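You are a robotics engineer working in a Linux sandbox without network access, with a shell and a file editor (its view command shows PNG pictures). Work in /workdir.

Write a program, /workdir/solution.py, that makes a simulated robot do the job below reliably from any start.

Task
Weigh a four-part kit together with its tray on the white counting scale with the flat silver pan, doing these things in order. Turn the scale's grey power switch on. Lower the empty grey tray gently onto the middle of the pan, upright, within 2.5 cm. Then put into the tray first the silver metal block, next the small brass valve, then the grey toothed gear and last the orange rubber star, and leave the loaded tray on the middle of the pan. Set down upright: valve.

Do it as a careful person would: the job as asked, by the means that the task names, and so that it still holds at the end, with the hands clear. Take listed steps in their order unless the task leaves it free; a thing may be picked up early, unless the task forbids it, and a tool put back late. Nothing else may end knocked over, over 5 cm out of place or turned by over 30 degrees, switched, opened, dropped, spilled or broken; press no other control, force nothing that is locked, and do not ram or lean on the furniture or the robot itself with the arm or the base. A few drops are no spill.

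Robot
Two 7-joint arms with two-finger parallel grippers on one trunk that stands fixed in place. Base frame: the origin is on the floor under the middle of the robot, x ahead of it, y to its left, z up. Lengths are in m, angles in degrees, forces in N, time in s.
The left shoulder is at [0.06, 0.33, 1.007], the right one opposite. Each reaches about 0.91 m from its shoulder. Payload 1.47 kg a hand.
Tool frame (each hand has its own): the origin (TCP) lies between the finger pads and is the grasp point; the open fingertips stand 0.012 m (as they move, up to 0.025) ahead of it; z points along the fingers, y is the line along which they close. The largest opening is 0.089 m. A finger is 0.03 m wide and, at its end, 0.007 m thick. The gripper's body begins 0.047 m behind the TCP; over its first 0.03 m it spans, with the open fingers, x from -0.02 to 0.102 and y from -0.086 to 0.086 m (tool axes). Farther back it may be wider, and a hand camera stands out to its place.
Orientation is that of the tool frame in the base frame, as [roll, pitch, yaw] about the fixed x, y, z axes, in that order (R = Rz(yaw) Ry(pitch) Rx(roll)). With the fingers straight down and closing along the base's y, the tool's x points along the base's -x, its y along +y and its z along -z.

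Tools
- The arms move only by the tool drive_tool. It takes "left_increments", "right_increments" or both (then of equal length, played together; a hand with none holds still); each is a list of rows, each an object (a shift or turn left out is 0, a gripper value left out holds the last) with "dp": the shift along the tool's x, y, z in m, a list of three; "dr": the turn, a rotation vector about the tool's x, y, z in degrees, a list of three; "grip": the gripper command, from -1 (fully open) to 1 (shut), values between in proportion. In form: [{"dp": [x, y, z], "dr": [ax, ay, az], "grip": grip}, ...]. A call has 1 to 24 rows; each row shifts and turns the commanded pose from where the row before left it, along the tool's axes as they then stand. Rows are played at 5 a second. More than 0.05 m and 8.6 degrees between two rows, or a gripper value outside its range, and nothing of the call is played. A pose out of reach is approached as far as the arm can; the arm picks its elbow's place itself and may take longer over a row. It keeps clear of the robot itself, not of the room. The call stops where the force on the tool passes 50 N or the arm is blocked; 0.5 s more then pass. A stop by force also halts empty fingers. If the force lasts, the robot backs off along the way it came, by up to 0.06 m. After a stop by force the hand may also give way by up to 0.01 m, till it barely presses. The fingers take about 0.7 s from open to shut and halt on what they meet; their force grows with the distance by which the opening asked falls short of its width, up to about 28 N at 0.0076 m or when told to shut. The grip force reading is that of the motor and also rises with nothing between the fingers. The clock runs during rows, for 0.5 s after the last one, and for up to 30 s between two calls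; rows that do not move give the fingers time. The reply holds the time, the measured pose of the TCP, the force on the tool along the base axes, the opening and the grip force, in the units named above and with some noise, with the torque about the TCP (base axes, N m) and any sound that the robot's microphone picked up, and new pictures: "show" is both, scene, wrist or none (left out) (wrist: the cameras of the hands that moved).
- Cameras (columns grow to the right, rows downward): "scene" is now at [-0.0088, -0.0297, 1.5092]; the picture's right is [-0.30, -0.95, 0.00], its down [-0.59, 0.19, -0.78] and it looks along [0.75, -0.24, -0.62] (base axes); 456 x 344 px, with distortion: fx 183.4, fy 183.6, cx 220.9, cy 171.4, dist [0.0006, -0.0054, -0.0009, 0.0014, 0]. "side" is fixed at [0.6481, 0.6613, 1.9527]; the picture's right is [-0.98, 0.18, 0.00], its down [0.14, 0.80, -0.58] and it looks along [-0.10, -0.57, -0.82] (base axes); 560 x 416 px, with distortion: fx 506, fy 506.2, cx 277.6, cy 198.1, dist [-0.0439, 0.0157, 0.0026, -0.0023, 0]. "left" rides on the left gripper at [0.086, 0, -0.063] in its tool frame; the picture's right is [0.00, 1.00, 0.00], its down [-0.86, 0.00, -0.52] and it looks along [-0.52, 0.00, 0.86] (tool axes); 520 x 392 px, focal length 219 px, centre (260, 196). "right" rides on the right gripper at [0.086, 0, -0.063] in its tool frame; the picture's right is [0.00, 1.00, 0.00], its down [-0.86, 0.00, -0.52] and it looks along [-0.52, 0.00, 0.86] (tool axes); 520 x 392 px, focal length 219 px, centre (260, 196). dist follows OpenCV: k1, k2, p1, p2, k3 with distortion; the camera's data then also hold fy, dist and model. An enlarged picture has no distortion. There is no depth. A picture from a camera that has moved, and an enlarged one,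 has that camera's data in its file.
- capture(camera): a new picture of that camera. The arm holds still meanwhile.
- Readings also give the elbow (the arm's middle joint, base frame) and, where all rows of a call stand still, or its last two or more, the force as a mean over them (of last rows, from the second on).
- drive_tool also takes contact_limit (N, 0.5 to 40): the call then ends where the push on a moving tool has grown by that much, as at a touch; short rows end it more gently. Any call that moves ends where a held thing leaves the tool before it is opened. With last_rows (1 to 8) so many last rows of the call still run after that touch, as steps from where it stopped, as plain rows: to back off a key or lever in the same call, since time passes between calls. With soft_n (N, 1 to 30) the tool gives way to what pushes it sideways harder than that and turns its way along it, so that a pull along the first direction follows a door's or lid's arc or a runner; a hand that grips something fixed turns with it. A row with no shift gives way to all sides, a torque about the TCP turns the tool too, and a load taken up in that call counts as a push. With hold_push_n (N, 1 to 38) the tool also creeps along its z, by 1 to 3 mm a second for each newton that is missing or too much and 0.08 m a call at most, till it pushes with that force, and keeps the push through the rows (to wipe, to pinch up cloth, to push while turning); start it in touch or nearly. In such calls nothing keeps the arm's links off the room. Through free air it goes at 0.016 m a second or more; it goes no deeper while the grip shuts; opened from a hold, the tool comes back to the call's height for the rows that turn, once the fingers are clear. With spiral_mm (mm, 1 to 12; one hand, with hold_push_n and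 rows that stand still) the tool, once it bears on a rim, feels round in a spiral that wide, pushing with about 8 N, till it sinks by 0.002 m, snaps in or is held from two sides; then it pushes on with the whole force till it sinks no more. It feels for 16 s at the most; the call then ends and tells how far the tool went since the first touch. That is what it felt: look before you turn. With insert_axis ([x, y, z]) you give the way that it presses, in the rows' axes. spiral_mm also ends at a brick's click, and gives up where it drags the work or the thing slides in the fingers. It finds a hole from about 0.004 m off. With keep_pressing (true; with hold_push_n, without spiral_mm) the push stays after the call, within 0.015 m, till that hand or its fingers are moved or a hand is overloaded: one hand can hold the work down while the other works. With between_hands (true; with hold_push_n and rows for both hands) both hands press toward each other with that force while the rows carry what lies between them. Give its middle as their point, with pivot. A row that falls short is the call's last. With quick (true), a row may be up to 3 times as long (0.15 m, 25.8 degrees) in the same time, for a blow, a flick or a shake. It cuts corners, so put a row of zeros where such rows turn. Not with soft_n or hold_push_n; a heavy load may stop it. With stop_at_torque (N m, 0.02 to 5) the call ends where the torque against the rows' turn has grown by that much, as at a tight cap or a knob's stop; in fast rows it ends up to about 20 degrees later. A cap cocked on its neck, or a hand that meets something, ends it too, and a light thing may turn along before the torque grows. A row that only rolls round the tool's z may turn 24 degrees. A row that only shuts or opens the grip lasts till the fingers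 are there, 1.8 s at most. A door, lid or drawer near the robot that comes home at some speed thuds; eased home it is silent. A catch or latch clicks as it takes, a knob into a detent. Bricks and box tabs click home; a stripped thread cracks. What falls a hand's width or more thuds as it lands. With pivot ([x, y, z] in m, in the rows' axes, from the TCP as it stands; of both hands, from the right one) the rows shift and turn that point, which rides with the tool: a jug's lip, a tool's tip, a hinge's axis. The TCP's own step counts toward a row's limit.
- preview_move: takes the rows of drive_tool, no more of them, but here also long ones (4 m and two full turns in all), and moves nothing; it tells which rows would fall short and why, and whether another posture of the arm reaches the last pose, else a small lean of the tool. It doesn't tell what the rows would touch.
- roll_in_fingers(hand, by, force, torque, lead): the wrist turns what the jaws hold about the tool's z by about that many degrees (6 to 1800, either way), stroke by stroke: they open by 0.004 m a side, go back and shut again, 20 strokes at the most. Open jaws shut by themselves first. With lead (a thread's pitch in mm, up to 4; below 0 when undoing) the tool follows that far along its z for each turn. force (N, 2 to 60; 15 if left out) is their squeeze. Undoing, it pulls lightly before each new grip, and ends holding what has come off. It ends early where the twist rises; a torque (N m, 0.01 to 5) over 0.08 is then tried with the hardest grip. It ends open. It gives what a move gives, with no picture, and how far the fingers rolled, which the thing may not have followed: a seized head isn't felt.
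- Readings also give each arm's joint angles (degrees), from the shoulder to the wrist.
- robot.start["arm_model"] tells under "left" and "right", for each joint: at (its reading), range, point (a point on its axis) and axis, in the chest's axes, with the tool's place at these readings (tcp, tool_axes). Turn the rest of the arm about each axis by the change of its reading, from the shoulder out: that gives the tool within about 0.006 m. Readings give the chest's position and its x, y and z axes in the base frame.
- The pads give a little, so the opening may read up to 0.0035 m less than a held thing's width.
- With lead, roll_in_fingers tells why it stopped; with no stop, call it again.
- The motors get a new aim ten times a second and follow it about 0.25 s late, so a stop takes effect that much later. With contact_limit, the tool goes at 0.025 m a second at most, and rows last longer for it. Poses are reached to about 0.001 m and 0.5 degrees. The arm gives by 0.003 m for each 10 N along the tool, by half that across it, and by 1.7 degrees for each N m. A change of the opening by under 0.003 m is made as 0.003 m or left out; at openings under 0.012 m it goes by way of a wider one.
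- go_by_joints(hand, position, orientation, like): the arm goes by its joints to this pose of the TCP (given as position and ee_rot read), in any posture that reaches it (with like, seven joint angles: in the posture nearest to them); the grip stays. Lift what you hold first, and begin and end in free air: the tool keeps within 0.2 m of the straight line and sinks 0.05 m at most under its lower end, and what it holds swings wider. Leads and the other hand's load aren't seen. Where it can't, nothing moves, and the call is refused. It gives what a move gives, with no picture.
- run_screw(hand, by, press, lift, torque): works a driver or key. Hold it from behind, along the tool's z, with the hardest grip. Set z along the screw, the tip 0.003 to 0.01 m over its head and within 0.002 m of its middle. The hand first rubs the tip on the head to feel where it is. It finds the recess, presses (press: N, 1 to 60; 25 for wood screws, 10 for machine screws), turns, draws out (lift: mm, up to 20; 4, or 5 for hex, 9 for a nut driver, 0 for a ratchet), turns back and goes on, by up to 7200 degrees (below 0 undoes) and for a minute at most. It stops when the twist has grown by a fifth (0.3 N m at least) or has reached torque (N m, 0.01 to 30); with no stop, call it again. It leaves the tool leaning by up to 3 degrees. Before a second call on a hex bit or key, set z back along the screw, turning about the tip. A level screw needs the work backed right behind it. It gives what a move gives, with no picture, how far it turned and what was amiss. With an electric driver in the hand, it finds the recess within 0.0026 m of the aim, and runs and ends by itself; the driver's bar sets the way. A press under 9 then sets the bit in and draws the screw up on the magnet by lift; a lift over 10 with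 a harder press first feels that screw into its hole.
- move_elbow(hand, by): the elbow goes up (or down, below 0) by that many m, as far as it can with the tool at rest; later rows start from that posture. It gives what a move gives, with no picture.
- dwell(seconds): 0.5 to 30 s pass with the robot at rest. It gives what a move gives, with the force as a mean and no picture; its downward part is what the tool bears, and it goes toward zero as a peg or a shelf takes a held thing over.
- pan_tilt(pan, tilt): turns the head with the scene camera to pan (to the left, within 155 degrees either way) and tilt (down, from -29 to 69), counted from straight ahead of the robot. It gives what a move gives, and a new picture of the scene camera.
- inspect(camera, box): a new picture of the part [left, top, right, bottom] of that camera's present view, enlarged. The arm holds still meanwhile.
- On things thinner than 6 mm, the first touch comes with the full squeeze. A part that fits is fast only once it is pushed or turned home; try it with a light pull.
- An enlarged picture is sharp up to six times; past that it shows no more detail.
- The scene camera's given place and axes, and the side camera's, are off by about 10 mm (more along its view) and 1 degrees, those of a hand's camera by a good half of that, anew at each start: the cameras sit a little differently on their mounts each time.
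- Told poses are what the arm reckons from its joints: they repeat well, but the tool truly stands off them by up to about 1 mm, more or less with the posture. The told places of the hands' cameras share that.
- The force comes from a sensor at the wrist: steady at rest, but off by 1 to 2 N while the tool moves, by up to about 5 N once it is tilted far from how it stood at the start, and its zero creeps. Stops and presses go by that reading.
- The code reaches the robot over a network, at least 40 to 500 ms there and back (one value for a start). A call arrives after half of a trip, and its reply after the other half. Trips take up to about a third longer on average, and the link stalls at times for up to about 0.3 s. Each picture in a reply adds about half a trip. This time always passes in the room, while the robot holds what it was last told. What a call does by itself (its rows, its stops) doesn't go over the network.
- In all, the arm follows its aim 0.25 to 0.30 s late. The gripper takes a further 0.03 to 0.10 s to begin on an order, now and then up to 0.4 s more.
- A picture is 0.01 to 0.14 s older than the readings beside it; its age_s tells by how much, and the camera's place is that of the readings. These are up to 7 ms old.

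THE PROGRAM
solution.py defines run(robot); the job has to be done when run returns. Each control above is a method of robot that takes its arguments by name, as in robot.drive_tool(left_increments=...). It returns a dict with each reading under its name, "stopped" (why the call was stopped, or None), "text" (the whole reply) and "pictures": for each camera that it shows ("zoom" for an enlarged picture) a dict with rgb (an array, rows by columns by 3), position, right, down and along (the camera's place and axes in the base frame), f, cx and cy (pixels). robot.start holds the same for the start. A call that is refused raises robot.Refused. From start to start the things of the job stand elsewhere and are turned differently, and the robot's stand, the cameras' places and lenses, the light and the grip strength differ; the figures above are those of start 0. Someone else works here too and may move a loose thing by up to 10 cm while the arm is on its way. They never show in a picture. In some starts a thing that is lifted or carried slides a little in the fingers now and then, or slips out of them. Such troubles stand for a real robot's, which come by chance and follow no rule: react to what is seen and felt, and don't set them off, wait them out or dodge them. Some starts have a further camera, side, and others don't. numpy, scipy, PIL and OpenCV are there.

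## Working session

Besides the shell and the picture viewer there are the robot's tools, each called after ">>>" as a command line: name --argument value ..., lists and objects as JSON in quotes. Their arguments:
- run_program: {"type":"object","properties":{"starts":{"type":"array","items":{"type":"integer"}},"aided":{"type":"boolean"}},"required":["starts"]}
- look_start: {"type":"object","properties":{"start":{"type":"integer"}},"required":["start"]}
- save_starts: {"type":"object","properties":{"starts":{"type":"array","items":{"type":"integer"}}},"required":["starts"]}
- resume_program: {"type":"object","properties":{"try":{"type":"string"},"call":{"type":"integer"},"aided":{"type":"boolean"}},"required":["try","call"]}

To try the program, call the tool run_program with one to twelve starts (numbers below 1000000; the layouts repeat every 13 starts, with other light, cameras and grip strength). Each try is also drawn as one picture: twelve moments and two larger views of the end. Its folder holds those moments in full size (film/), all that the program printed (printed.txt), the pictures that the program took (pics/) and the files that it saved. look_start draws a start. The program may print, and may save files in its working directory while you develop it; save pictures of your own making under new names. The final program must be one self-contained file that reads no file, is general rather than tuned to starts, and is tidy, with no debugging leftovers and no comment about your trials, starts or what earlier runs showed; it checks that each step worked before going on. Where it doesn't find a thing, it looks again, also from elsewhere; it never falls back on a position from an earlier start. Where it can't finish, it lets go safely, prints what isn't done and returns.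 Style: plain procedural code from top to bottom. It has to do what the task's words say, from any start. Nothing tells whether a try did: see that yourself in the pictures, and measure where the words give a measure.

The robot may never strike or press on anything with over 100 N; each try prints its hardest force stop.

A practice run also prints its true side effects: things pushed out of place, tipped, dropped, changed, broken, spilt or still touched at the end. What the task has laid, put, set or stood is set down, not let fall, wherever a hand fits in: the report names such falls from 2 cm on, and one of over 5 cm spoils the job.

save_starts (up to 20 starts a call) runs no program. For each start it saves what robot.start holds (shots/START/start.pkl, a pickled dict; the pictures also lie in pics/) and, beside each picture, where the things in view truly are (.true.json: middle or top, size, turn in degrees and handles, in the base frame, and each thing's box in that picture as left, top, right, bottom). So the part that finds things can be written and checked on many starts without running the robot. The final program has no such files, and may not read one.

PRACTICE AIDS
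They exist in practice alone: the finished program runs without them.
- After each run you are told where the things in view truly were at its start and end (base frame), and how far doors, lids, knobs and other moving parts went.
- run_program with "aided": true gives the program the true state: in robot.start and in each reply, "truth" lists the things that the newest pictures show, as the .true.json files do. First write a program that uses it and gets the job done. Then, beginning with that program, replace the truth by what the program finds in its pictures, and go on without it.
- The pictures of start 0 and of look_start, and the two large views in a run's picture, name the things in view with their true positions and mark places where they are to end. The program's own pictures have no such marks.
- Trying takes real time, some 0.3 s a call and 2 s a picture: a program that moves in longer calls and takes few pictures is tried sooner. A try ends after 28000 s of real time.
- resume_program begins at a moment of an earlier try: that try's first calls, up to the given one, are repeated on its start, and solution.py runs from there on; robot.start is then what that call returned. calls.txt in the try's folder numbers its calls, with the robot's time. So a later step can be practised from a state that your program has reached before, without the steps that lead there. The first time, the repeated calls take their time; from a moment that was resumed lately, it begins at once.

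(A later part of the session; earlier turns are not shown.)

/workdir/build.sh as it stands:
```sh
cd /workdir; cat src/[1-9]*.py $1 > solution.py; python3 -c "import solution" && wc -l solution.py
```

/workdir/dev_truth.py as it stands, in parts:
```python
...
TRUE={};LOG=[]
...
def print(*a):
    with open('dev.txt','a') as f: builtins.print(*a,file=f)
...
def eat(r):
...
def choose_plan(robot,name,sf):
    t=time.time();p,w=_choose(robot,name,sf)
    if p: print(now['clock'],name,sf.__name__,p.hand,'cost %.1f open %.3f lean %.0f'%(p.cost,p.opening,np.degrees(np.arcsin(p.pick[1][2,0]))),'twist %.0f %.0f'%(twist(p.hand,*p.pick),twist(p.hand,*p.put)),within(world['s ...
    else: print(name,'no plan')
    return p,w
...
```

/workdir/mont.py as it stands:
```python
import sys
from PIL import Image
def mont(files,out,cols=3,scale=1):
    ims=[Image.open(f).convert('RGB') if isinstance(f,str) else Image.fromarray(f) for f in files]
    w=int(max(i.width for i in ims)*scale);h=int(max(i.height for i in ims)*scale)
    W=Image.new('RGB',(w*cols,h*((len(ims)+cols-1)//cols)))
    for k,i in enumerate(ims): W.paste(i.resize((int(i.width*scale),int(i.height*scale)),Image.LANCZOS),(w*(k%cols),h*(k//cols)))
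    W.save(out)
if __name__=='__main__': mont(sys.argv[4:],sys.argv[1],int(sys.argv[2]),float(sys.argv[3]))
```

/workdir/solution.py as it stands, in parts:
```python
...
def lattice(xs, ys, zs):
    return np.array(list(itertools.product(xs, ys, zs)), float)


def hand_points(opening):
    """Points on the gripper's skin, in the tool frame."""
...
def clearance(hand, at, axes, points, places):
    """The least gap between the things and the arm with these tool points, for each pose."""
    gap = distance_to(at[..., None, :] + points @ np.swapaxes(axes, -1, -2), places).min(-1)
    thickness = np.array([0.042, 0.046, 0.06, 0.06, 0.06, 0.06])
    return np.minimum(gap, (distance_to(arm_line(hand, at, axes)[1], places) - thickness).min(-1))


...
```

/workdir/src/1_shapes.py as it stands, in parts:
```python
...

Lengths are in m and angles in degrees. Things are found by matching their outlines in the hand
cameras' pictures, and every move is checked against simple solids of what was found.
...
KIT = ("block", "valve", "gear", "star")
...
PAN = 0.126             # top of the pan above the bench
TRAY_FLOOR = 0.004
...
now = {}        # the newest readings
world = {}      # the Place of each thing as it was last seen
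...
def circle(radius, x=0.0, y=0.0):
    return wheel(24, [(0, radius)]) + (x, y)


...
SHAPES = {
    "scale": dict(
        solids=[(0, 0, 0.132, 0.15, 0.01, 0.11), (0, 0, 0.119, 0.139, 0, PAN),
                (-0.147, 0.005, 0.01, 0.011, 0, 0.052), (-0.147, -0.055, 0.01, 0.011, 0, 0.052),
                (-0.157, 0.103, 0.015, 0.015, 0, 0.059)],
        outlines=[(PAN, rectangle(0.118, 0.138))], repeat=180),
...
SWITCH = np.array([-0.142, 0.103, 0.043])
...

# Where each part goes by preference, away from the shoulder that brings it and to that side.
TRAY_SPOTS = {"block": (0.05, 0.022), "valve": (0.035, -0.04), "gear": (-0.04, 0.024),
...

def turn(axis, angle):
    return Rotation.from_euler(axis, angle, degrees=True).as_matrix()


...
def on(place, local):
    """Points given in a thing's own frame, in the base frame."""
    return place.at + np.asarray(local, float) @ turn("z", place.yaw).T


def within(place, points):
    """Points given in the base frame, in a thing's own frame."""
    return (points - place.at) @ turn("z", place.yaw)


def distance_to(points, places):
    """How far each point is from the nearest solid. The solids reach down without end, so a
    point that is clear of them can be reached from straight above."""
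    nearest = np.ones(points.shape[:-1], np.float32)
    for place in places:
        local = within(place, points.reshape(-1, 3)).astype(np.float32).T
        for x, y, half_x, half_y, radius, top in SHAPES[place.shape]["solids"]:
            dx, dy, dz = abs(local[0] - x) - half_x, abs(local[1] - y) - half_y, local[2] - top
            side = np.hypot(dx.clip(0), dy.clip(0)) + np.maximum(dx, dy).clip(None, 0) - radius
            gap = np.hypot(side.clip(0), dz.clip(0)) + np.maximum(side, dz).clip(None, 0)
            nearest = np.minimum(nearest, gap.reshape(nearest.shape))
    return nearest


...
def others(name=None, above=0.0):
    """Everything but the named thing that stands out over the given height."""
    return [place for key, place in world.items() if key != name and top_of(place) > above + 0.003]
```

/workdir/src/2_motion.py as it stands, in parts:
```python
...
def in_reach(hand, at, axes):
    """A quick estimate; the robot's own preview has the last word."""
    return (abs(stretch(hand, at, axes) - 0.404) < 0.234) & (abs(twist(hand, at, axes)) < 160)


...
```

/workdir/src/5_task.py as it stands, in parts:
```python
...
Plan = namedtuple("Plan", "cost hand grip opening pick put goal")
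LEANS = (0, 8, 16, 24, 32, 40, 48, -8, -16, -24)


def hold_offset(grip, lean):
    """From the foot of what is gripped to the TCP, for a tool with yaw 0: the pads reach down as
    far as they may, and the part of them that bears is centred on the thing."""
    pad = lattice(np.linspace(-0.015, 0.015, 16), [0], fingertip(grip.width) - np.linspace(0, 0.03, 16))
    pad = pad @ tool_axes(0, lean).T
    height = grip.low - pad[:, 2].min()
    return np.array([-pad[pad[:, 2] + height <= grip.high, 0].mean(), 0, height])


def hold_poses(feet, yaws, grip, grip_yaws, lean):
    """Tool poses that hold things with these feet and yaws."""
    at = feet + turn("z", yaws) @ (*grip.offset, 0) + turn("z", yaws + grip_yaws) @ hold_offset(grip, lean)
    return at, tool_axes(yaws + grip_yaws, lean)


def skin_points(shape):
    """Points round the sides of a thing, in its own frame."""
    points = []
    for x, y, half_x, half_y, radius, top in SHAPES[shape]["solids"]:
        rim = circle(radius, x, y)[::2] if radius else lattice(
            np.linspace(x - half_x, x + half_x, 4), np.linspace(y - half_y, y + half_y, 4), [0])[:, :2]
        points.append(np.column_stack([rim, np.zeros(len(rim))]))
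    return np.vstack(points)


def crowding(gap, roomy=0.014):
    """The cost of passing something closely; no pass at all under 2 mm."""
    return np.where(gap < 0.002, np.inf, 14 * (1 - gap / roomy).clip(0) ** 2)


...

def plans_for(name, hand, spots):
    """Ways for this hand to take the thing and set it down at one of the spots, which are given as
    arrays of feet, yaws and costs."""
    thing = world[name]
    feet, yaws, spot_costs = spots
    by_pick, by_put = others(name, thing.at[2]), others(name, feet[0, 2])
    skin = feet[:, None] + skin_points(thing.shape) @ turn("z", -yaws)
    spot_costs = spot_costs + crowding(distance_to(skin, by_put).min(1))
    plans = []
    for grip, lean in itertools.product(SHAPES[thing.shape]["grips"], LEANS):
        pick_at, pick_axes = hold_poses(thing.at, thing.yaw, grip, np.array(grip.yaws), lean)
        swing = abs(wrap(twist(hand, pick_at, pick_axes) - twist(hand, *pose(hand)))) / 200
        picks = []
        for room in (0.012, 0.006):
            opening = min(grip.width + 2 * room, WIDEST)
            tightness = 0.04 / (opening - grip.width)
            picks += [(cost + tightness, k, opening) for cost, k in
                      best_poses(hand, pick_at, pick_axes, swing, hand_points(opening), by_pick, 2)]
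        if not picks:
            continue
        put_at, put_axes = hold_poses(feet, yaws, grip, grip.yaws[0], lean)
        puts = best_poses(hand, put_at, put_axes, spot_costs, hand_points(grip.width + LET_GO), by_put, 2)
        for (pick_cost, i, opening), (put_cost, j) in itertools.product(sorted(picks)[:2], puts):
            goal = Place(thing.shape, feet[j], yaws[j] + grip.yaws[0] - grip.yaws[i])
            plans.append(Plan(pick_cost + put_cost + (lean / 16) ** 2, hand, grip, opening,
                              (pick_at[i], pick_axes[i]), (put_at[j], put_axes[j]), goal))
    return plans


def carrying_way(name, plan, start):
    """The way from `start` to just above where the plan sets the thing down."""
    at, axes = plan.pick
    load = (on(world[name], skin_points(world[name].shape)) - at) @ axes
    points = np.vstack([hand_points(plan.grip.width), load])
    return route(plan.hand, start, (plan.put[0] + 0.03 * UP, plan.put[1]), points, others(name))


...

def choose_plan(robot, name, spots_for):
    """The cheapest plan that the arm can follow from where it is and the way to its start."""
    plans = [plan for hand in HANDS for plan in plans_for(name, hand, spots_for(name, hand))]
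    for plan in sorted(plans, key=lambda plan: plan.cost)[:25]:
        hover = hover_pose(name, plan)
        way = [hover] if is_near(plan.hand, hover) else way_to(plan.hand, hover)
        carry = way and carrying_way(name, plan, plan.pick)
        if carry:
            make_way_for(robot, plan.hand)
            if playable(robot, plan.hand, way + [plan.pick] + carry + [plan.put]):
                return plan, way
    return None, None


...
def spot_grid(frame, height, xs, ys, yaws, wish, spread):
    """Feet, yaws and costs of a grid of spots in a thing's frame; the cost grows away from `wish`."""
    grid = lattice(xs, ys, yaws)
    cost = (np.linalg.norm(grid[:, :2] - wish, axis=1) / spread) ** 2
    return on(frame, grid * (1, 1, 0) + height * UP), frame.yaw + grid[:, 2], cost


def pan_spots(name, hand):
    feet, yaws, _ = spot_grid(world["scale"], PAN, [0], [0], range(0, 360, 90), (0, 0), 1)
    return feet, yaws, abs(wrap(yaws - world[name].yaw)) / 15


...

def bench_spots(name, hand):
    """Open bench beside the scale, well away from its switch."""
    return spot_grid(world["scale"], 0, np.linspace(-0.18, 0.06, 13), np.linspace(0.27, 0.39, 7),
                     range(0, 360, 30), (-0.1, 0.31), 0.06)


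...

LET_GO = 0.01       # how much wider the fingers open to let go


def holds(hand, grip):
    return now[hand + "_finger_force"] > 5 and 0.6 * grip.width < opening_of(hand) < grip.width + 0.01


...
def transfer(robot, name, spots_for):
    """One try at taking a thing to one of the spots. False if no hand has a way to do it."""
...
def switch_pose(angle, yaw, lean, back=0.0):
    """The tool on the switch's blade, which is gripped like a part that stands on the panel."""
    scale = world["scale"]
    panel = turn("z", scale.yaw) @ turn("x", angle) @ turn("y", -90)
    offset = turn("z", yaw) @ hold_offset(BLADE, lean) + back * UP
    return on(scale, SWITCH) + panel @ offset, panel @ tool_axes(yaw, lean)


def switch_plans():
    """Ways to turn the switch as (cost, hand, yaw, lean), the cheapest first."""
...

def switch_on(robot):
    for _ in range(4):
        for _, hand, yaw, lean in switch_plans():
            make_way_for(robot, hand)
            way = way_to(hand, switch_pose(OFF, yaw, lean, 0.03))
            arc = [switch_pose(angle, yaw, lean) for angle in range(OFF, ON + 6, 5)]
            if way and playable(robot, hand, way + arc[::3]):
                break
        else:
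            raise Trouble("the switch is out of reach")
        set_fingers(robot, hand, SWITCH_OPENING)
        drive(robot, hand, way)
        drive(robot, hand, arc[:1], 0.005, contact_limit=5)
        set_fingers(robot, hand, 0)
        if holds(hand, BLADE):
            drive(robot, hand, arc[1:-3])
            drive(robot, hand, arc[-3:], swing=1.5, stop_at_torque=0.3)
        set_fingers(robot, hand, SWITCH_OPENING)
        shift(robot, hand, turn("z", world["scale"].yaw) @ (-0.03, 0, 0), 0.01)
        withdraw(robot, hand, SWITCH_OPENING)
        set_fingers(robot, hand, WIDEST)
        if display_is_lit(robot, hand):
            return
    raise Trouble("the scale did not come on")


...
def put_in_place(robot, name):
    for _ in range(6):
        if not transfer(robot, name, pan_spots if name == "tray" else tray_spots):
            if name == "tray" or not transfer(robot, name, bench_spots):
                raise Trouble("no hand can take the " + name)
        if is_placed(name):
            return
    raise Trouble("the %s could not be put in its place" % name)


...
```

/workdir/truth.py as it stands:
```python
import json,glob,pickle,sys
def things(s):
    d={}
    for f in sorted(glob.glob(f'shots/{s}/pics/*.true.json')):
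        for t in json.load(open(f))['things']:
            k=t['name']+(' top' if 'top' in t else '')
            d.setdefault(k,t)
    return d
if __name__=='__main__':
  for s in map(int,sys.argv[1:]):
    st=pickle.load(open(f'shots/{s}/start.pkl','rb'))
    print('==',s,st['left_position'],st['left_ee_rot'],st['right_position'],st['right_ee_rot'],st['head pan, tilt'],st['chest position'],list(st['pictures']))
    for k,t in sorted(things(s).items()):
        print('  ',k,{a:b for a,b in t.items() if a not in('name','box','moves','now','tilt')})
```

>>> run_program --starts '[0]' --aided true

```text
start 0: the program ran to its end; ended at 461 s after 238 calls; force stops 0; side effects: none; picture: runs/008_start0/film.png
truly, at the start (base frame, m): counting scale power switch middle [0.526, 0.003, 0.843], turned to 0.0 degrees (shut 0.0, open 90.0); counting tray middle [0.533, -0.415, 0.82], turned -90.0 degrees; scale pan top [0.68, -0.1, 0.926], turned -90.0 degrees; valve block middle [0.722, 0.265, 0.822], turned 153.0 degrees; counting tray top [0.533, -0.415, 0.804], turned -90.0 degrees; poppet valve middle [0.749, 0.143, 0.82], turned -168.0 degrees; hardened pump gear middle [0.621, 0.274, 0.809], turned 180.0 degrees; coupling spider middle [0.517, 0.237, 0.807], turned 91.0 degrees; counting scale tare button middle [0.529, -0.095, 0.84], slid to -0.0 (shut 0.0, open 0.004); counting scale sample button middle [0.529, -0.155, 0.84], slid to -0.0 (shut 0.0, open 0.004); scale pan middle [0.68, -0.1, 0.921], slid to -0.0 (shut 0.0, open 0.005)
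truly, at the end (base frame, m): counting scale power switch middle [0.526, 0.004, 0.843], turned to 90.0 degrees (shut 0.0, open 90.0); counting tray middle [0.682, -0.1, 0.945], turned -90.0 degrees; scale pan top [0.68, -0.1, 0.925], turned -90.0 degrees; valve block middle [0.718, -0.088, 0.952], turned 150.0 degrees; counting tray top [0.682, -0.1, 0.929], turned -90.0 degrees; poppet valve middle [0.672, -0.136, 0.949], turned 179.0 degrees; hardened pump gear middle [0.634, -0.087, 0.938], turned 155.0 degrees; coupling spider middle [0.581, 0.21, 0.807], turned -128.0 degrees; air decay tester test button middle [0.569, 0.605, 0.841], slid to -0.0 (shut 0.0, open 0.004)
truly, parts that move: counting scale power switch turns from 0 (shut) to 90 (open) degrees: 0 at the start, 0 to 90 on the way, 90 at the end; counting scale tare button slides from 0 (shut) to 4 (open) mm: -0 at the start, -0 to -0 on the way, -0 at the end; counting scale sample button slides from 0 (shut) to 4 (open) mm: -0 at the start, -0 to -0 on the way, -0 at the end; scale pan slides from 0 (shut) to 5 (open) mm: -0 at the start, -0 to 1.5 on the way, 0.5 at the end; air decay tester sealing pad slides from 0 (shut) to 80 (open) mm: 0 at the start, 0 to 0 on the way, 0 at the end; air decay tester test button slides from 0 (shut) to 4 (open) mm: -0 at the start, -0 to -0 on the way, -0 at the end; length gauge power switch turns from 0 (shut) to 90 (open) degrees: 0 at the start, 0 to 0 on the way, 0 at the end; length gauge probe slides from 0 (shut) to 80 (open) mm: 0 at the start, 0 to 0 on the way, 0 at the end
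```

```bash
cd /workdir && cat runs/008_start0/dev.txt
```

```text
   stop 82.0 left stopped in row 13 (left hand): the torque grew by the amount asked; the commanded pose is now the me ['heard: click'] [0.4973, -0.0031, 0.8469] [-0.9, -2.8, -0.9] 0.0119
100.3 tray pan_spots right cost 1.9 open 0.028 lean 8 twist 19 -14 [0.    0.    0.126] 6.7s
   grip True 0.0041 25.9
   stop 125.4 right stopped in row 18 (right hand): the force on the tool changed by as much as was asked; the commanded [] [0.6795, -0.1786, 0.9619] [0.0, 0.2, -1.2] 0.0041
   truth 133.7 tray [ 0.682 -0.1    0.926] -90.0 tilt 0
138.9 block tray_spots left cost 7.0 open 0.074 lean 32 twist -22 2 [0.037 0.012 0.13 ] 6.2s
   grip True 0.0499 28.4
   stop 165.5 left stopped in row 18 (left hand): the force on the tool changed by as much as was asked; the commanded  [] [0.7143, -0.0869, 0.9658] [0.5, -0.3, -1.4] 0.0499
   truth 173.7 block [ 0.718 -0.088  0.93 ] 150.0 tilt 0
173.7 valve tray_spots left cost 17.0 open 0.056 lean 32 twist -3 8 [-0.012 -0.036  0.13 ] 0.8s
   grip True 0.0319 28.0
   stop 198.9 left stopped in row 18 (left hand): the force on the tool changed by as much as was asked; the commanded  [] [0.6637, -0.1343, 0.9736] [0.1, -0.5, 1.2] 0.0319
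   truth 207.0 valve [ 0.668 -0.137  0.93 ] 179.0 tilt 0
207.0 gear tray_spots left cost 6.8 open 0.083 lean 16 twist 16 21 [-0.047  0.012  0.13 ] 1.2s
   grip True 0.0589 27.8
   stop 232.9 left stopped in row 17 (left hand): the force on the tool changed by as much as was asked; the commanded  [] [0.6324, -0.0868, 0.9568] [-0.3, -0.4, -1.0] 0.0589
   truth 241.1 gear [ 0.634 -0.087  0.929] 155.0 tilt 0
246.3 star tray_spots right cost 38.0 open 0.065 lean 16 twist 18 78 [-0.012 -0.036  0.13 ] 7.5s
   grip True 0.0383 27.4
   stop 273.3 right stopped in row 3 (right hand): the force on the tool changed by as much as was asked; the commanded  [] [0.673, -0.138, 1.0132] [-1.2, 0.0, 8.0] 0.0383
   stop 275.2 right stopped in row 7 (right hand): the force on the tool changed by as much as was asked; the commanded  [] [0.6737, -0.1381, 1.0138] [-0.6, 0.0, 6.8] 0.0383
   truth 285.9 star [ 0.674 -0.135  0.985] 118.0 tilt 0
285.9 star tray_spots right cost 37.0 open 0.065 lean 8 twist 18 77 [-0.012 -0.036  0.129] 0.7s
   grip True 0.0383 27.3
   stop 304.7 right stopped in row 3 (right hand): the force on the tool changed by as much as was asked; the commanded  [] [0.6699, -0.1371, 1.0125] [-1.7, -0.6, 8.1] 0.0389
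   stop 306.5 right stopped in row 6 (right hand): the force on the tool changed by as much as was asked; the commanded  [] [0.6702, -0.1371, 1.0138] [-0.5, -0.7, 6.5] 0.0389
   truth 317.1 star [ 0.67  -0.136  0.985] 177.0 tilt 0
star no plan
317.1 star bench_spots right cost 2.9 open 0.065 lean 16 twist 17 5 [-0.1   0.29  0.  ] 0.8s
   grip True 0.0389 27.0
   stop 342.4 right stopped in row 19 (right hand): the force on the tool changed by as much as was asked; the commanded [] [0.5782, 0.1885, 0.8295] [0.5, 0.1, 0.7] 0.0389
   truth 351.5 star [0.58  0.191 0.8  ] -168.0 tilt 0
star no plan
358.7 star bench_spots left cost 1.7 open 0.065 lean 0 twist -35 3 [-0.1   0.31  0.  ] 7.3s
   grip True 0.0389 26.6
   stop 383.4 left stopped in row 17 (left hand): the force on the tool changed by as much as was asked; the commanded  [] [0.5801, 0.2102, 0.8262] [0.5, 0.0, 0.7] 0.0389
   truth 392.4 star [0.581 0.21  0.8  ] -128.0 tilt 0
star no plan
392.4 star bench_spots left cost 1.7 open 0.065 lean 0 twist 3 3 [-0.1   0.31  0.  ] 1.1s
   grip True 0.0389 28.0
   stop 415.1 left stopped in row 17 (left hand): the force on the tool changed by as much as was asked; the commanded  [] [0.5802, 0.2103, 0.8261] [0.5, 0.2, 0.7] 0.0389
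star no plan
424.0 star bench_spots left cost 1.7 open 0.065 lean 0 twist 4 3 [-0.1   0.31  0.  ] 1.5s
   grip True 0.0389 27.0
   stop 447.7 left stopped in row 18 (left hand): the force on the tool changed by as much as was asked; the commanded  [] [0.58, 0.2094, 0.8262] [0.6, 0.3, 1.0] 0.0389
not done: the star could not be put in its place
{'left': [-2.3, -2.7, -7.6, 0.8, 0.5, 0.1], 'right': [-1.8, 3.0, 0.6, 0.4, -0.8, -0.1]}
```

View /workdir/runs/008_start0/film.png

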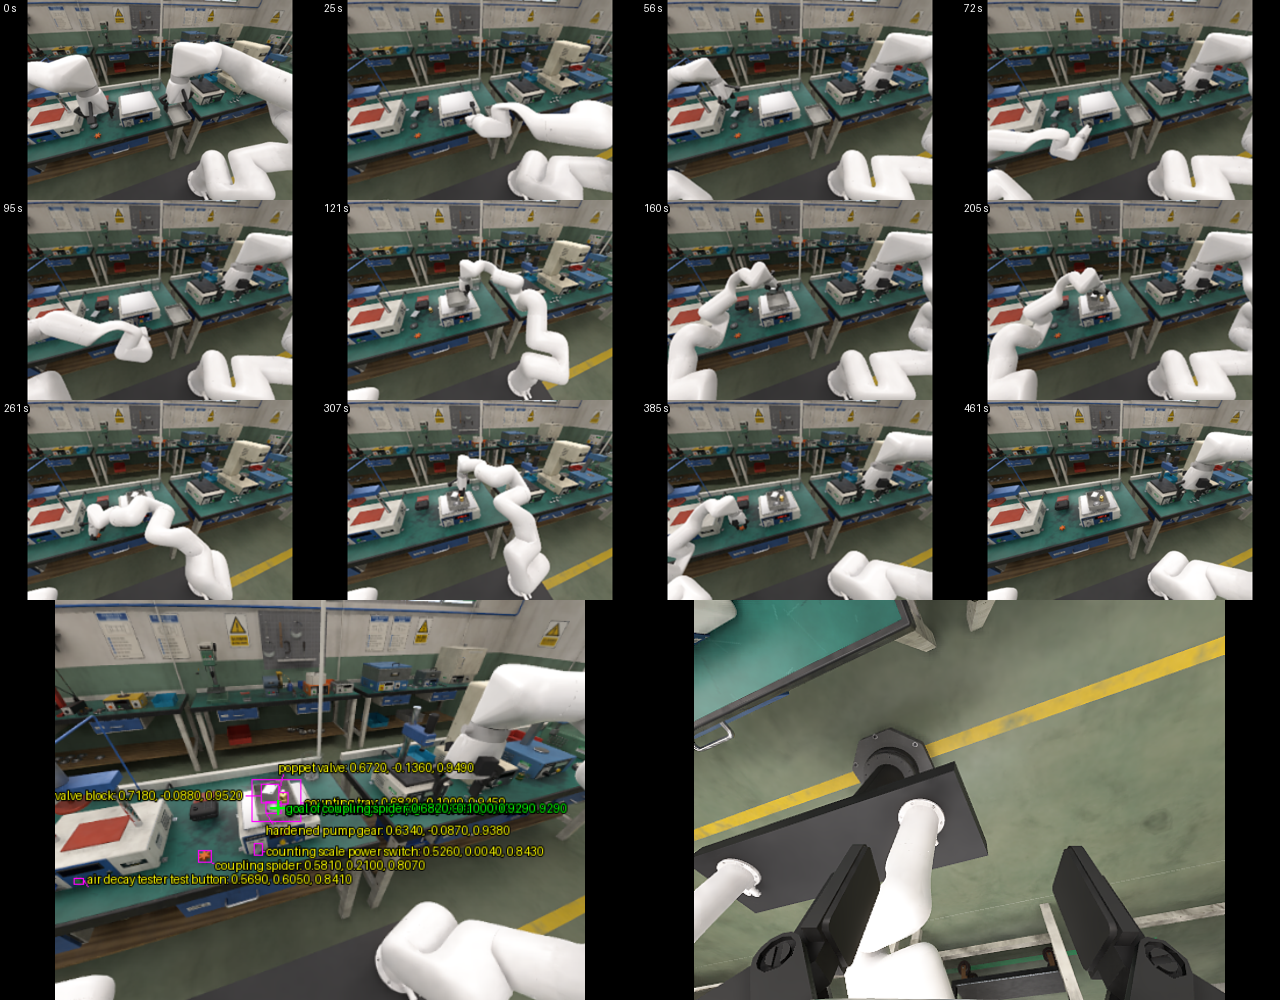

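```bash
cd /workdir
python3 - <<'E'
s=open('src/1_shapes.py').read()
a=s.index('# Where each part goes');b=s.index('def turn(')
s=s[:a]+'''# Where in the tray each part goes by preference, along the scale's axes: the tall ones at the back.
TRAY_SPOTS = {"block": (0.035, -0.042), "valve": (0.042, 0.048), "gear": (-0.034, -0.036),
              "star": (-0.024, 0.044)}


'''+s[b:]
open('src/1_shapes.py','w').write(s)
s=open('src/5_task.py').read()
a=s.index('def skin_points');b=s.index('def crowding')
s=s[:a]+'''def skin_points(shape):
    """Points all over the underside of a thing, in its own frame."""
    points = []
    for x, y, half_x, half_y, radius, _ in SHAPES[shape]["solids"]:
        rings = [circle(radius, x, y)[::2], circle(radius / 2, x, y)[::4]]
        points += rings if radius else [lattice(np.linspace(x - half_x, x + half_x, 4),
                                                np.linspace(y - half_y, y + half_y, 4), [0])[:, :2]]
    return np.pad(np.vstack(points), ((0, 0), (0, 1)))


'''+s[b:]
a=s.index('def pan_spots');b=s.index('def bench_spots')
s=s[:a]+'''def pan_spots():
    """The middle of the pan, by preference with the tray's long side along the pan's."""
    feet, yaws, _ = spot_grid(world["scale"], PAN, [0], [0], range(0, 360, 90), (0, 0), 1)
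    return feet, yaws, np.array([20, 0, 20, 0])


def tray_spots(name):
    tray = world["tray"]
    wish = (turn("z", world["scale"].yaw - tray.yaw) @ (*TRAY_SPOTS[name], 0))[:2]
    return spot_grid(tray, TRAY_FLOOR, np.linspace(-0.068, 0.068, 35), np.linspace(-0.052, 0.052, 27),
                     range(0, 360, 15), wish, 0.012)


'''+s[b:]
s=s.replace("def bench_spots(name, hand):","def bench_spots():")
s=s.replace("plans_for(name, hand, spots_for(name, hand))","plans_for(name, hand, spots)")
s=s.replace("pan_spots if name == \"tray\" else tray_spots","pan_spots() if name == \"tray\" else tray_spots(name)").replace("transfer(robot, name, bench_spots)","transfer(robot, name, bench_spots())")
s=s.replace("spots_for","spots")
s=s.replace("(lean / 16) ** 2, hand","(lean / 20) ** 2, hand")
open('src/5_task.py','w').write(s)
s=open('dev_truth.py').read()
s=s.replace("sf.__name__,","")
open('dev_truth.py','w').write(s)
E
cat > sim.py <<'E'
# offline check of the planner on the saved layouts (no robot)
import sys,pickle,time,numpy as np
import solution as S
from truth import things
SIL={7:(.11,.25)}
def setup(s):
    st=pickle.load(open(f'shots/{s}/start.pkl','rb'));S.now.update(st);S.TRUE.clear();S.eat({'truth':list(things(s).values())});S.world.clear();S.world.update(S.TRUE)
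    if s in SIL: S.world['silencer']=S.world['silencer']._replace(at=S.on(S.world['scale'],(*SIL[s],0)))
def lean(p):return np.degrees(np.arcsin(p.pick[1][2,0]))
def gaps(n,p):
    a=S.clearance(p.hand,*p.pick,S.hand_points(p.opening),S.others(n,S.world[n].at[2]))
    o=S.others(n,p.goal.at[2])
    b=S.clearance(p.hand,*p.put,S.hand_points(p.grip.width+S.LET_GO),o)
    c=S.distance_to(S.on(p.goal,S.skin_points(p.goal.shape)),o).min()
    return '%.0f/%.0f/%.0f'%(min(a,.099)*1e3,min(b,.099)*1e3,min(c,.099)*1e3)
def best(n,f):
    P=sorted([p for h in S.HANDS for p in S.plans_for(n,h,f)],key=lambda p:p.cost)
    return P[0] if P else None
def play(verbose=True):
    out=[]
    sp=S.switch_plans();out.append('sw '+(' '.join('%.1f/%s/%d/%d'%(c,h[0],y,l) for c,h,y,l in sp[:1]) or 'NONE'))
    for n in('tray',)+S.KIT:
        p=best(n,S.pan_spots() if n=='tray' else S.tray_spots(n))
        if not p: out.append(n+' NONE'+(' relay' if best(n,S.bench_spots()) else ''));S.world.pop(n);continue
        out.append('%s %s c%.0f l%.0f %s'%(n[0].upper(),p.hand[0],p.cost,lean(p),gaps(n,p))+('' if S.carrying_way(n,p,p.pick) else ' NOWAY'));S.world[n]=p.goal
    return ' | '.join(out)
if __name__=='__main__':
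    S.print=lambda *a:None
    for s in map(int,sys.argv[1:]) if sys.argv[1:] else range(13):
        setup(s);t=time.time();print(s,play(),'%.1fs'%(time.time()-t))
E
sh build.sh dev_truth.py && python3 sim.py
```

```text
910 solution.py
0 sw 0.1/l/0/-33 | T r c3 l0 15/99/99 | B l c8 l40 13/15/14 | V l c6 l32 16/12/22 | G l c25 l24 12/4/6 | S r c12 l16 72/5/9 3.6s
1 sw 2.6/l/0/-25 | T r c3 l16 81/99/99 | B l c8 l40 45/16/13 | V r c6 l32 16/13/22 | G l c25 l24 15/4/6 | S r c14 l32 89/6/9 3.2s
2 sw NONE | T r c2 l0 92/99/99 | B r c5 l0 23/11/15 | V r c3 l8 14/11/17 | G r c3 l16 24/15/13 | S r c5 l-16 12/9/24 4.1s
3 sw 0.0/l/0/-33 | T r c2 l0 99/99/99 | B r c3 l0 18/13/13 | V r c2 l0 24/14/17 | G r c13 l16 12/14/3 | S r c3 l-8 12/13/20 2.7s
4 sw 0.1/l/0/-33 | T r c3 l0 81/99/99 | B l c6 l24 17/14/12 | V l c3 l16 41/14/22 | G l c25 l32 14/3/4 | S l c8 l24 15/7/18 2.4s
5 sw 2.0/l/0/-25 | T r c3 l8 37/99/99 | B r c6 l24 11/11/15 | V l c5 l32 26/11/17 | G l c4 l24 58/14/13 | S l c5 l16 21/9/15 3.0s
6 sw 0.0/l/0/-33 | T r c2 l0 74/99/99 | B r c13 l24 4/11/15 | V r c3 l0 28/11/17 | G r c2 l0 25/14/13 | S r c4 l-8 23/9/20 3.0s
7 sw 8.1/l/0/-25 | T r c2 l0 94/99/99 | B r c15 l32 4/13/13 | valve NONE | G r c14 l-16 10/12/3 | S r c2 l0 18/15/30 2.9s
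8 sw 0.1/l/0/-33 | T r c3 l0 25/99/99 | B l c8 l24 8/14/12 | V l c4 l24 13/14/17 | G l c17 l8 30/8/5 | S l c7 l8 53/8/13 2.8s
9 sw 0.1/l/0/-33 | T r c2 l0 99/99/99 | B l c6 l32 26/14/12 | V r c4 l24 76/14/17 | G l c23 l-16 22/6/6 | S l c8 l16 13/8/13 3.5s
10 sw 0.1/l/0/-33 | T r c3 l0 25/99/99 | B r c6 l32 23/13/13 | V l c4 l24 14/14/21 | G r c11 l8 73/15/3 | S r c3 l0 45/11/19 3.5s
11 sw 0.0/l/0/-33 | T r c2 l0 23/99/99 | B r c5 l8 14/13/13 | V r c3 l-8 17/14/17 | G r c15 l32 16/10/3 | S r c3 l-8 39/13/24 2.7s
12 sw 0.1/l/0/-33 | T r c3 l8 80/99/99 | B l c7 l32 33/13/15 | V l c7 l32 18/13/24 | G l c9 l32 14/11/8 | S l c13 l24 9/8/18 2.1s
```

```bash
cd /workdir && cat > simdraw.py <<'E'
from sim import *
import cv2
from mont import mont
S.print=lambda *a:None
ims=[]
for s in map(int,sys.argv[1:]):
    setup(s);im=np.full((360,420,3),255,np.uint8);sc=S.world['scale']
    px=lambda X:(np.array([210,180])-S.within(sc,X)[...,[1,0]]*1600).astype(np.int32)
    for n,col in zip(('tray',)+S.KIT,[(0,0,0),(0,0,255),(200,150,0),(0,150,0),(255,60,0)]):
        p=best(n,S.pan_spots() if n=='tray' else S.tray_spots(n))
        if not p: S.world.pop(n);continue
        S.world[n]=p.goal
        for h,o in S.SHAPES[n]['outlines']: cv2.polylines(im,[px(S.on(p.goal,np.pad(o,((0,0),(0,1)))))],True,col,1)
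        if n!='tray':
            X=p.put[0]+S.hand_points(p.grip.width+S.LET_GO)@p.put[1].T
            for q in px(X[X[:,2]<p.goal.at[2]+.045]): cv2.circle(im,tuple(map(int,q)),2,col,-1)
    cv2.putText(im,str(s),(5,20),0,.6,(0,0,0));ims.append(im)
mont(ims,'v/m.png',3,1)
E
python3 simdraw.py 0 1 3 4 9 10
```

```text
(no output)
```

View /workdir/v/m.png

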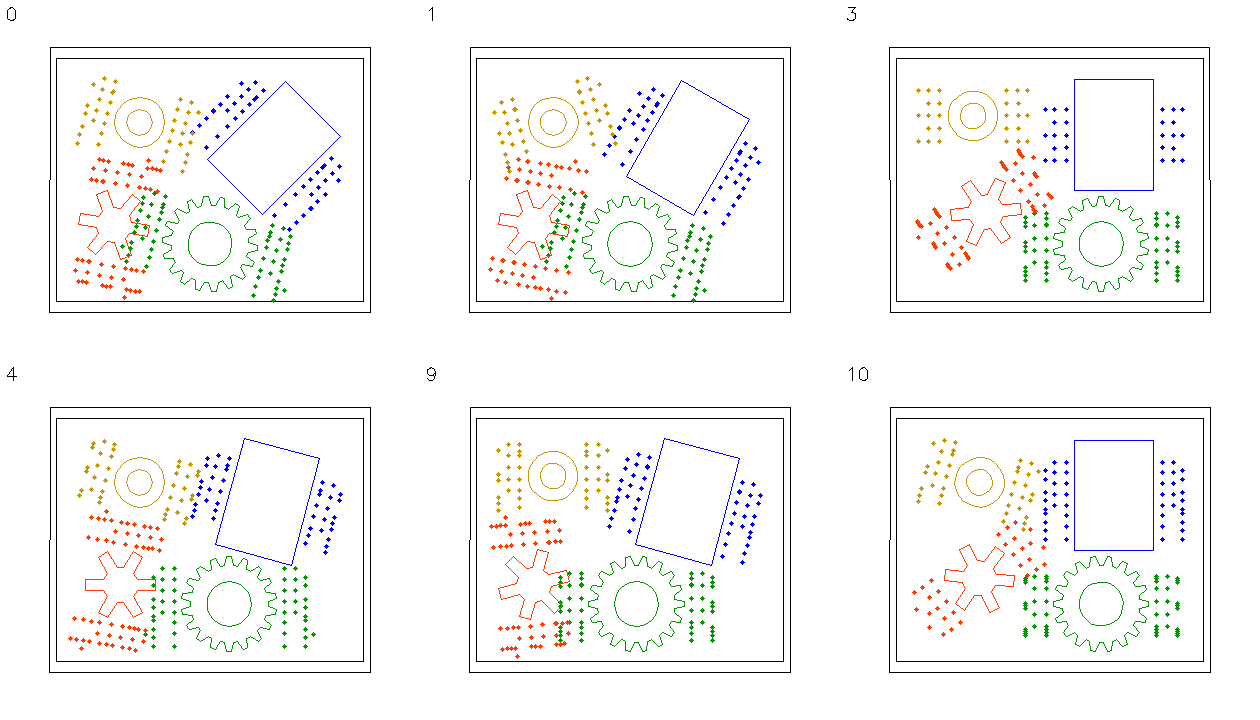

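```bash
cd /workdir && python3 - <<'E'
s=open('src/1_shapes.py').read()
a=s.index('TRAY_SPOTS =');b=s.index('def turn(')
s=s[:a]+'''TRAY_SPOTS = {"block": (0.042, -0.046), "valve": (0.048, 0.046), "gear": (-0.026, 0.04),
              "star": (-0.036, -0.042)}


'''+s[b:]
open('src/1_shapes.py','w').write(s)
E
sh build.sh dev_truth.py && python3 sim.py && python3 simdraw.py 0 1 3 4 9 12
```

```text
910 solution.py
0 sw 0.1/l/0/-33 | T r c3 l0 15/99/99 | B l c10 l40 13/15/12 | V l c6 l32 16/13/22 | G l c5 l16 16/13/14 | S r c10 l16 72/8/7 3.5s
1 sw 2.6/l/0/-25 | T r c3 l16 81/99/99 | B l c10 l40 45/15/12 | V r c7 l32 16/13/22 | G l c5 l24 15/11/14 | S r c13 l24 99/5/8 3.2s
2 sw NONE | T r c2 l0 92/99/99 | B r c6 l0 23/11/15 | V r c3 l8 14/11/13 | G r c4 l16 24/12/20 | S r c4 l-16 12/11/18 4.4s
3 sw 0.0/l/0/-33 | T r c2 l0 99/99/99 | B r c4 l0 18/13/13 | V r c2 l0 24/16/13 | G r c4 l16 12/13/19 | S r c6 l-8 12/8/11 3.5s
4 sw 0.1/l/0/-33 | T r c3 l0 81/99/99 | B l c7 l24 17/13/13 | V l c4 l16 41/14/17 | G l c6 l32 14/10/19 | S l c6 l24 15/9/12 2.8s
5 sw 2.0/l/0/-25 | T r c3 l8 37/99/99 | B r c7 l24 11/11/15 | V l c6 l32 26/11/13 | G l c3 l16 54/12/18 | S l c4 l24 22/11/21 3.0s
6 sw 0.0/l/0/-33 | T r c2 l0 74/99/99 | B r c14 l24 4/11/15 | V r c3 l0 28/11/13 | G r c3 l0 25/14/15 | S r c4 l0 17/9/14 3.1s
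7 sw 8.1/l/0/-25 | T r c2 l0 94/99/99 | B r c16 l32 4/13/13 | valve NONE | G r c5 l-16 10/14/21 | S r c5 l0 18/9/11 3.1s
8 sw 0.1/l/0/-33 | T r c3 l0 25/99/99 | B l c10 l32 8/13/13 | V l c4 l24 13/14/17 | G l c3 l8 30/13/18 | S l c6 l16 38/8/11 3.0s
9 sw 0.1/l/0/-33 | T r c2 l0 99/99/99 | B r c8 l24 32/11/15 | V r c5 l24 76/11/13 | G l c4 l24 15/14/18 | S l c6 l24 16/8/18 3.7s
10 sw 0.1/l/0/-33 | T r c3 l0 25/99/99 | B r c7 l32 23/13/13 | V l c5 l24 14/14/17 | G r c3 l8 73/13/18 | S r c5 l0 45/8/11 3.8s
11 sw 0.0/l/0/-33 | T r c2 l0 23/99/99 | B r c6 l8 14/13/13 | V r c3 l-8 17/15/13 | G r c7 l32 16/10/18 | S r c5 l8 18/8/11 3.3s
12 sw 0.1/l/0/-33 | T r c3 l8 80/99/99 | B l c9 l40 48/11/15 | V l c6 l32 18/11/13 | G l c5 l32 14/13/18 | S l c12 l24 9/8/18 2.3s
```

View /workdir/v/m.png

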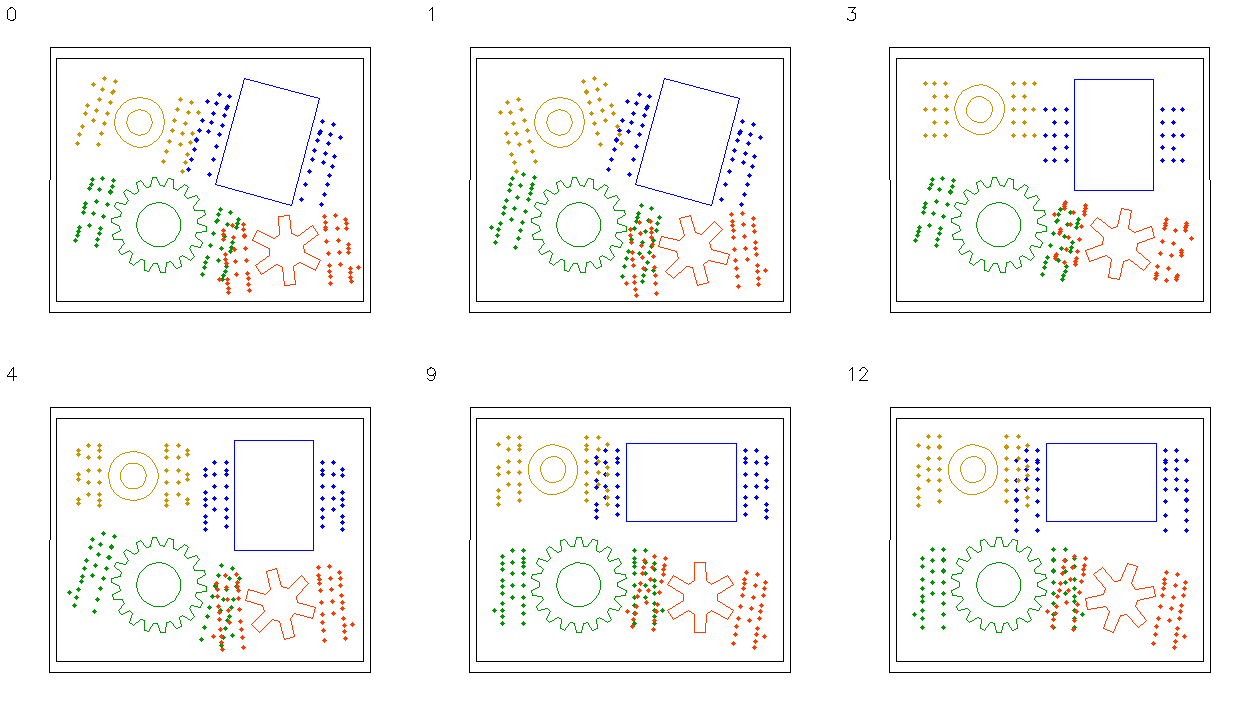

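```bash
cd /workdir && cat > t1.py <<'E'
from sim import *
def worst(at,axes,pts,places):
    X=at+pts@axes.T;d=S.distance_to(X,places);k=d.argmin();return d[k],pts[k].round(3),S.within(S.world['scale'],X[k]).round(3)
setup(7);v=S.world['valve'];g=S.SHAPES['valve']['grips'][0];S.world.pop('block')
R=[]
for lean in range(-64,65,8):
    best=None
    for yaw in range(0,360,10):
        at,axes=S.hold_poses(v.at,0,g,yaw,lean)
        d,p,x=worst(at,axes,S.hand_points(.044),[S.world['scale'],S.world['gear']])
        if best is None or d>best[0]: best=(d,yaw,p,x,[bool(S.in_reach(h,at,axes)) for h in S.HANDS])
    print(lean,best)
setup(2)
for yaw,lean in ((0,-25),(0,-33),(0,-41),(0,-50),(0,-60),(180,45),(180,55),(180,65)):
    print(yaw,lean,[(a,)+worst(*S.switch_pose(a,yaw,lean),S.hand_points(.022),S.others('scale')) for a in(-45,45)],[round(float(worst(*S.switch_pose(a,yaw,lean),S.hand_points(.022)[S.hand_points(.022)[:,2]<-.03],[S.world['scale']])[0]),3) for a in(-45,0,45)])
E
python3 t1.py | sed 's/np.float32//g;s/array//g'
```

```text
-64 ((-0.00079978444), 160, ([-0.016,  0.029,  0.023]), ([-0.141,  0.06 ,  0.044]), [True, False])
-56 ((-0.0016062353), 160, ([-0.016,  0.029,  0.023]), ([-0.14 ,  0.06 ,  0.042]), [True, False])
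-48 ((-0.0017949436), 160, ([-0.016,  0.029,  0.023]), ([-0.14,  0.06,  0.04]), [True, False])
-40 ((-0.0015642587), 160, ([-0.016,  0.029,  0.023]), ([-0.14 ,  0.06 ,  0.037]), [True, False])
-32 ((-0.0011466537), 160, ([-0.016,  0.029,  0.023]), ([-0.141,  0.06 ,  0.033]), [True, False])
-24 ((-0.0005571488), 160, ([-0.016,  0.029,  0.023]), ([-0.141,  0.06 ,  0.03 ]), [True, False])
-16 ((0.00033413433), 160, ([-0.016,  0.029,  0.023]), ([-0.142,  0.061,  0.026]), [True, True])
-8 ((-0.00019439496), 160, ([-0.023,  0.042, -0.047]), ([-0.142,  0.074,  0.092]), [True, True])
0 ((-0.0054602027), 170, ([-0.057,  0.015, -0.08 ]), ([-0.111,  0.045,  0.121]), [True, True])
8 ((-0.009983629), 0, ([ 0.095,  0.014, -0.061]), ([-0.086,  0.026,  0.116]), [True, True])
16 ((0.00033413433), 340, ([ 0.016, -0.029,  0.023]), ([-0.142,  0.061,  0.026]), [True, True])
24 ((-0.0005571488), 340, ([ 0.016, -0.029,  0.023]), ([-0.141,  0.06 ,  0.03 ]), [True, False])
32 ((-0.0011466537), 340, ([ 0.016, -0.029,  0.023]), ([-0.141,  0.06 ,  0.033]), [True, False])
40 ((-0.0015642587), 340, ([ 0.016, -0.029,  0.023]), ([-0.14 ,  0.06 ,  0.037]), [True, False])
48 ((-0.0017949436), 340, ([ 0.016, -0.029,  0.023]), ([-0.14,  0.06,  0.04]), [True, False])
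56 ((-0.0016062353), 340, ([ 0.016, -0.029,  0.023]), ([-0.14 ,  0.06 ,  0.042]), [True, False])
64 ((-0.00079978444), 340, ([ 0.016, -0.029,  0.023]), ([-0.141,  0.06 ,  0.044]), [True, False])
0 -25 [(-45, (-0.0007871054), ([ 0.007, -0.061, -0.046]), ([-0.221,  0.168,  0.022])), (45, (0.03358165), ([-0.016, -0.024, -0.005]), ([-0.193,  0.125,  0.055]))] [0.048, 0.047, 0.048]
0 -33 [(-45, (-0.0066175833), ([ 0.007, -0.061, -0.046]), ([-0.217,  0.173,  0.026])), (45, (0.033886414), ([-0.016, -0.024,  0.005]), ([-0.187,  0.127,  0.053]))] [0.048, 0.046, 0.04]
0 -41 [(-45, (-0.012428811), ([ 0.007, -0.061, -0.046]), ([-0.212,  0.176,  0.03 ])), (45, (0.03348315), ([-0.016, -0.024,  0.015]), ([-0.181,  0.13 ,  0.049]))] [0.043, 0.044, 0.024]
0 -50 [(-45, (-0.012038294), ([ 0.007, -0.061, -0.046]), ([-0.205,  0.179,  0.033])), (45, (0.032296516), ([-0.016, -0.024,  0.015]), ([-0.183,  0.13 ,  0.05 ]))] [0.031, 0.042, 0.007]
0 -60 [(-45, (-0.014171505), ([-0.007, -0.061, -0.046]), ([-0.208,  0.177,  0.031])), (45, (0.032172672), ([-0.016, -0.024,  0.015]), ([-0.185,  0.129,  0.05 ]))] [0.021, 0.026, -0.001]
180 45 [(-45, (-0.013750711), ([-0.007,  0.061, -0.046]), ([-0.209,  0.178,  0.031])), (45, (0.032797776), ([0.016, 0.024, 0.015]), ([-0.182,  0.13 ,  0.049]))] [0.044, 0.043, 0.044]
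180 55 [(-45, (-0.011524344), ([ 0.007,  0.061, -0.046]), ([-0.212,  0.175,  0.029])), (45, (0.032027036), ([0.016, 0.024, 0.015]), ([-0.184,  0.13 ,  0.05 ]))] [0.041, 0.041, 0.035]
180 65 [(-45, (-0.011996262), ([ 0.007,  0.061, -0.046]), ([-0.203,  0.179,  0.033])), (45, (0.03287476), ([0.016, 0.024, 0.015]), ([-0.185,  0.129,  0.051]))] [0.028, 0.034, 0.017]
```

```bash
cd /workdir && python3 - <<'E'
s=open('src/5_task.py').read()
s=s.replace("LEANS = (0, 8, 16, 24, 32, 40, 48, -8, -16, -24)","""LET_GO = 0.01       # how much wider the fingers open to let go

# How the tool may stand to a thing: its lean, and how far off their middle the pads take it.
STANCES = ([(lean, 0) for lean in range(-24, 49, 8)]
           + [(lean, -0.008) for lean in (16, 24, 32, 40)] + [(-16, 0.008), (-24, 0.008)])""")
s=s.replace("""LET_GO = 0.01       # how much wider the fingers open to let go


def holds""","""def holds""")
s=s.replace('''def hold_offset(grip, lean):''','''def hold_offset(grip, lean, setback=0.0):''')
s=s.replace("return np.array([-pad[pad[:, 2] + height <= grip.high, 0].mean(), 0, height])","return np.array([setback - pad[pad[:, 2] + height <= grip.high, 0].mean(), 0, height])")
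s=s.replace("def hold_poses(feet, yaws, grip, grip_yaws, lean):","def hold_poses(feet, yaws, grip, grip_yaws, lean, setback):")
s=s.replace('''    at = feet + turn("z", yaws) @ (*grip.offset, 0) + turn("z", yaws + grip_yaws) @ hold_offset(grip, lean)
''','''    at = feet + turn("z", yaws) @ (*grip.offset, 0)
    at = at + turn("z", yaws + grip_yaws) @ hold_offset(grip, lean, setback)
''')
s=s.replace('for grip, lean in itertools.product(SHAPES[thing.shape]["grips"], LEANS):','for grip, (lean, setback) in itertools.product(SHAPES[thing.shape]["grips"], STANCES):')
s=s.replace("np.array(grip.yaws), lean)","np.array(grip.yaws), lean, setback)").replace("grip.yaws[0], lean)","grip.yaws[0], lean, setback)")
s=s.replace("""            plans.append(Plan(pick_cost + put_cost + (lean / 16) ** 2""","XX")
s=s.replace("Plan(pick_cost + put_cost + (lean / 20) ** 2, hand,","Plan(pick_cost + put_cost + (lean / 20) ** 2 + 600 * abs(setback), hand,")
s=s.replace('''def switch_on(robot):
    for _ in range(4):
''','''def switch_on(robot):
    for _ in range(4):
        if not switch_plans():
            nearest = min((name for name in KIT if name in world),
                          key=lambda name: np.linalg.norm(world[name].at - on(world["scale"], SWITCH)))
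            transfer(robot, nearest, bench_spots())
            continue
''')
open('src/5_task.py','w').write(s)
E
sh build.sh dev_truth.py && python3 sim.py 6 7 12
```

```text
917 solution.py
6 sw 0.0/l/0/-33 | T r c2 l0 74/99/99 | B r c12 l24 10/11/15 | V r c3 l0 28/11/13 | G r c3 l0 25/14/15 | S r c4 l0 17/9/14 4.2s
7 sw 8.1/l/0/-25 | T r c2 l0 94/99/99 | B r c15 l32 9/13/13 | V l c14 l24 7/13/14 | G r c5 l-16 10/14/14 | S r c5 l0 18/8/12 4.8s
12 sw 0.1/l/0/-33 | T r c3 l8 80/99/99 | B l c9 l40 48/11/15 | V l c6 l32 18/11/13 | G l c5 l32 14/13/18 | S l c12 l24 9/8/18 3.4s
```

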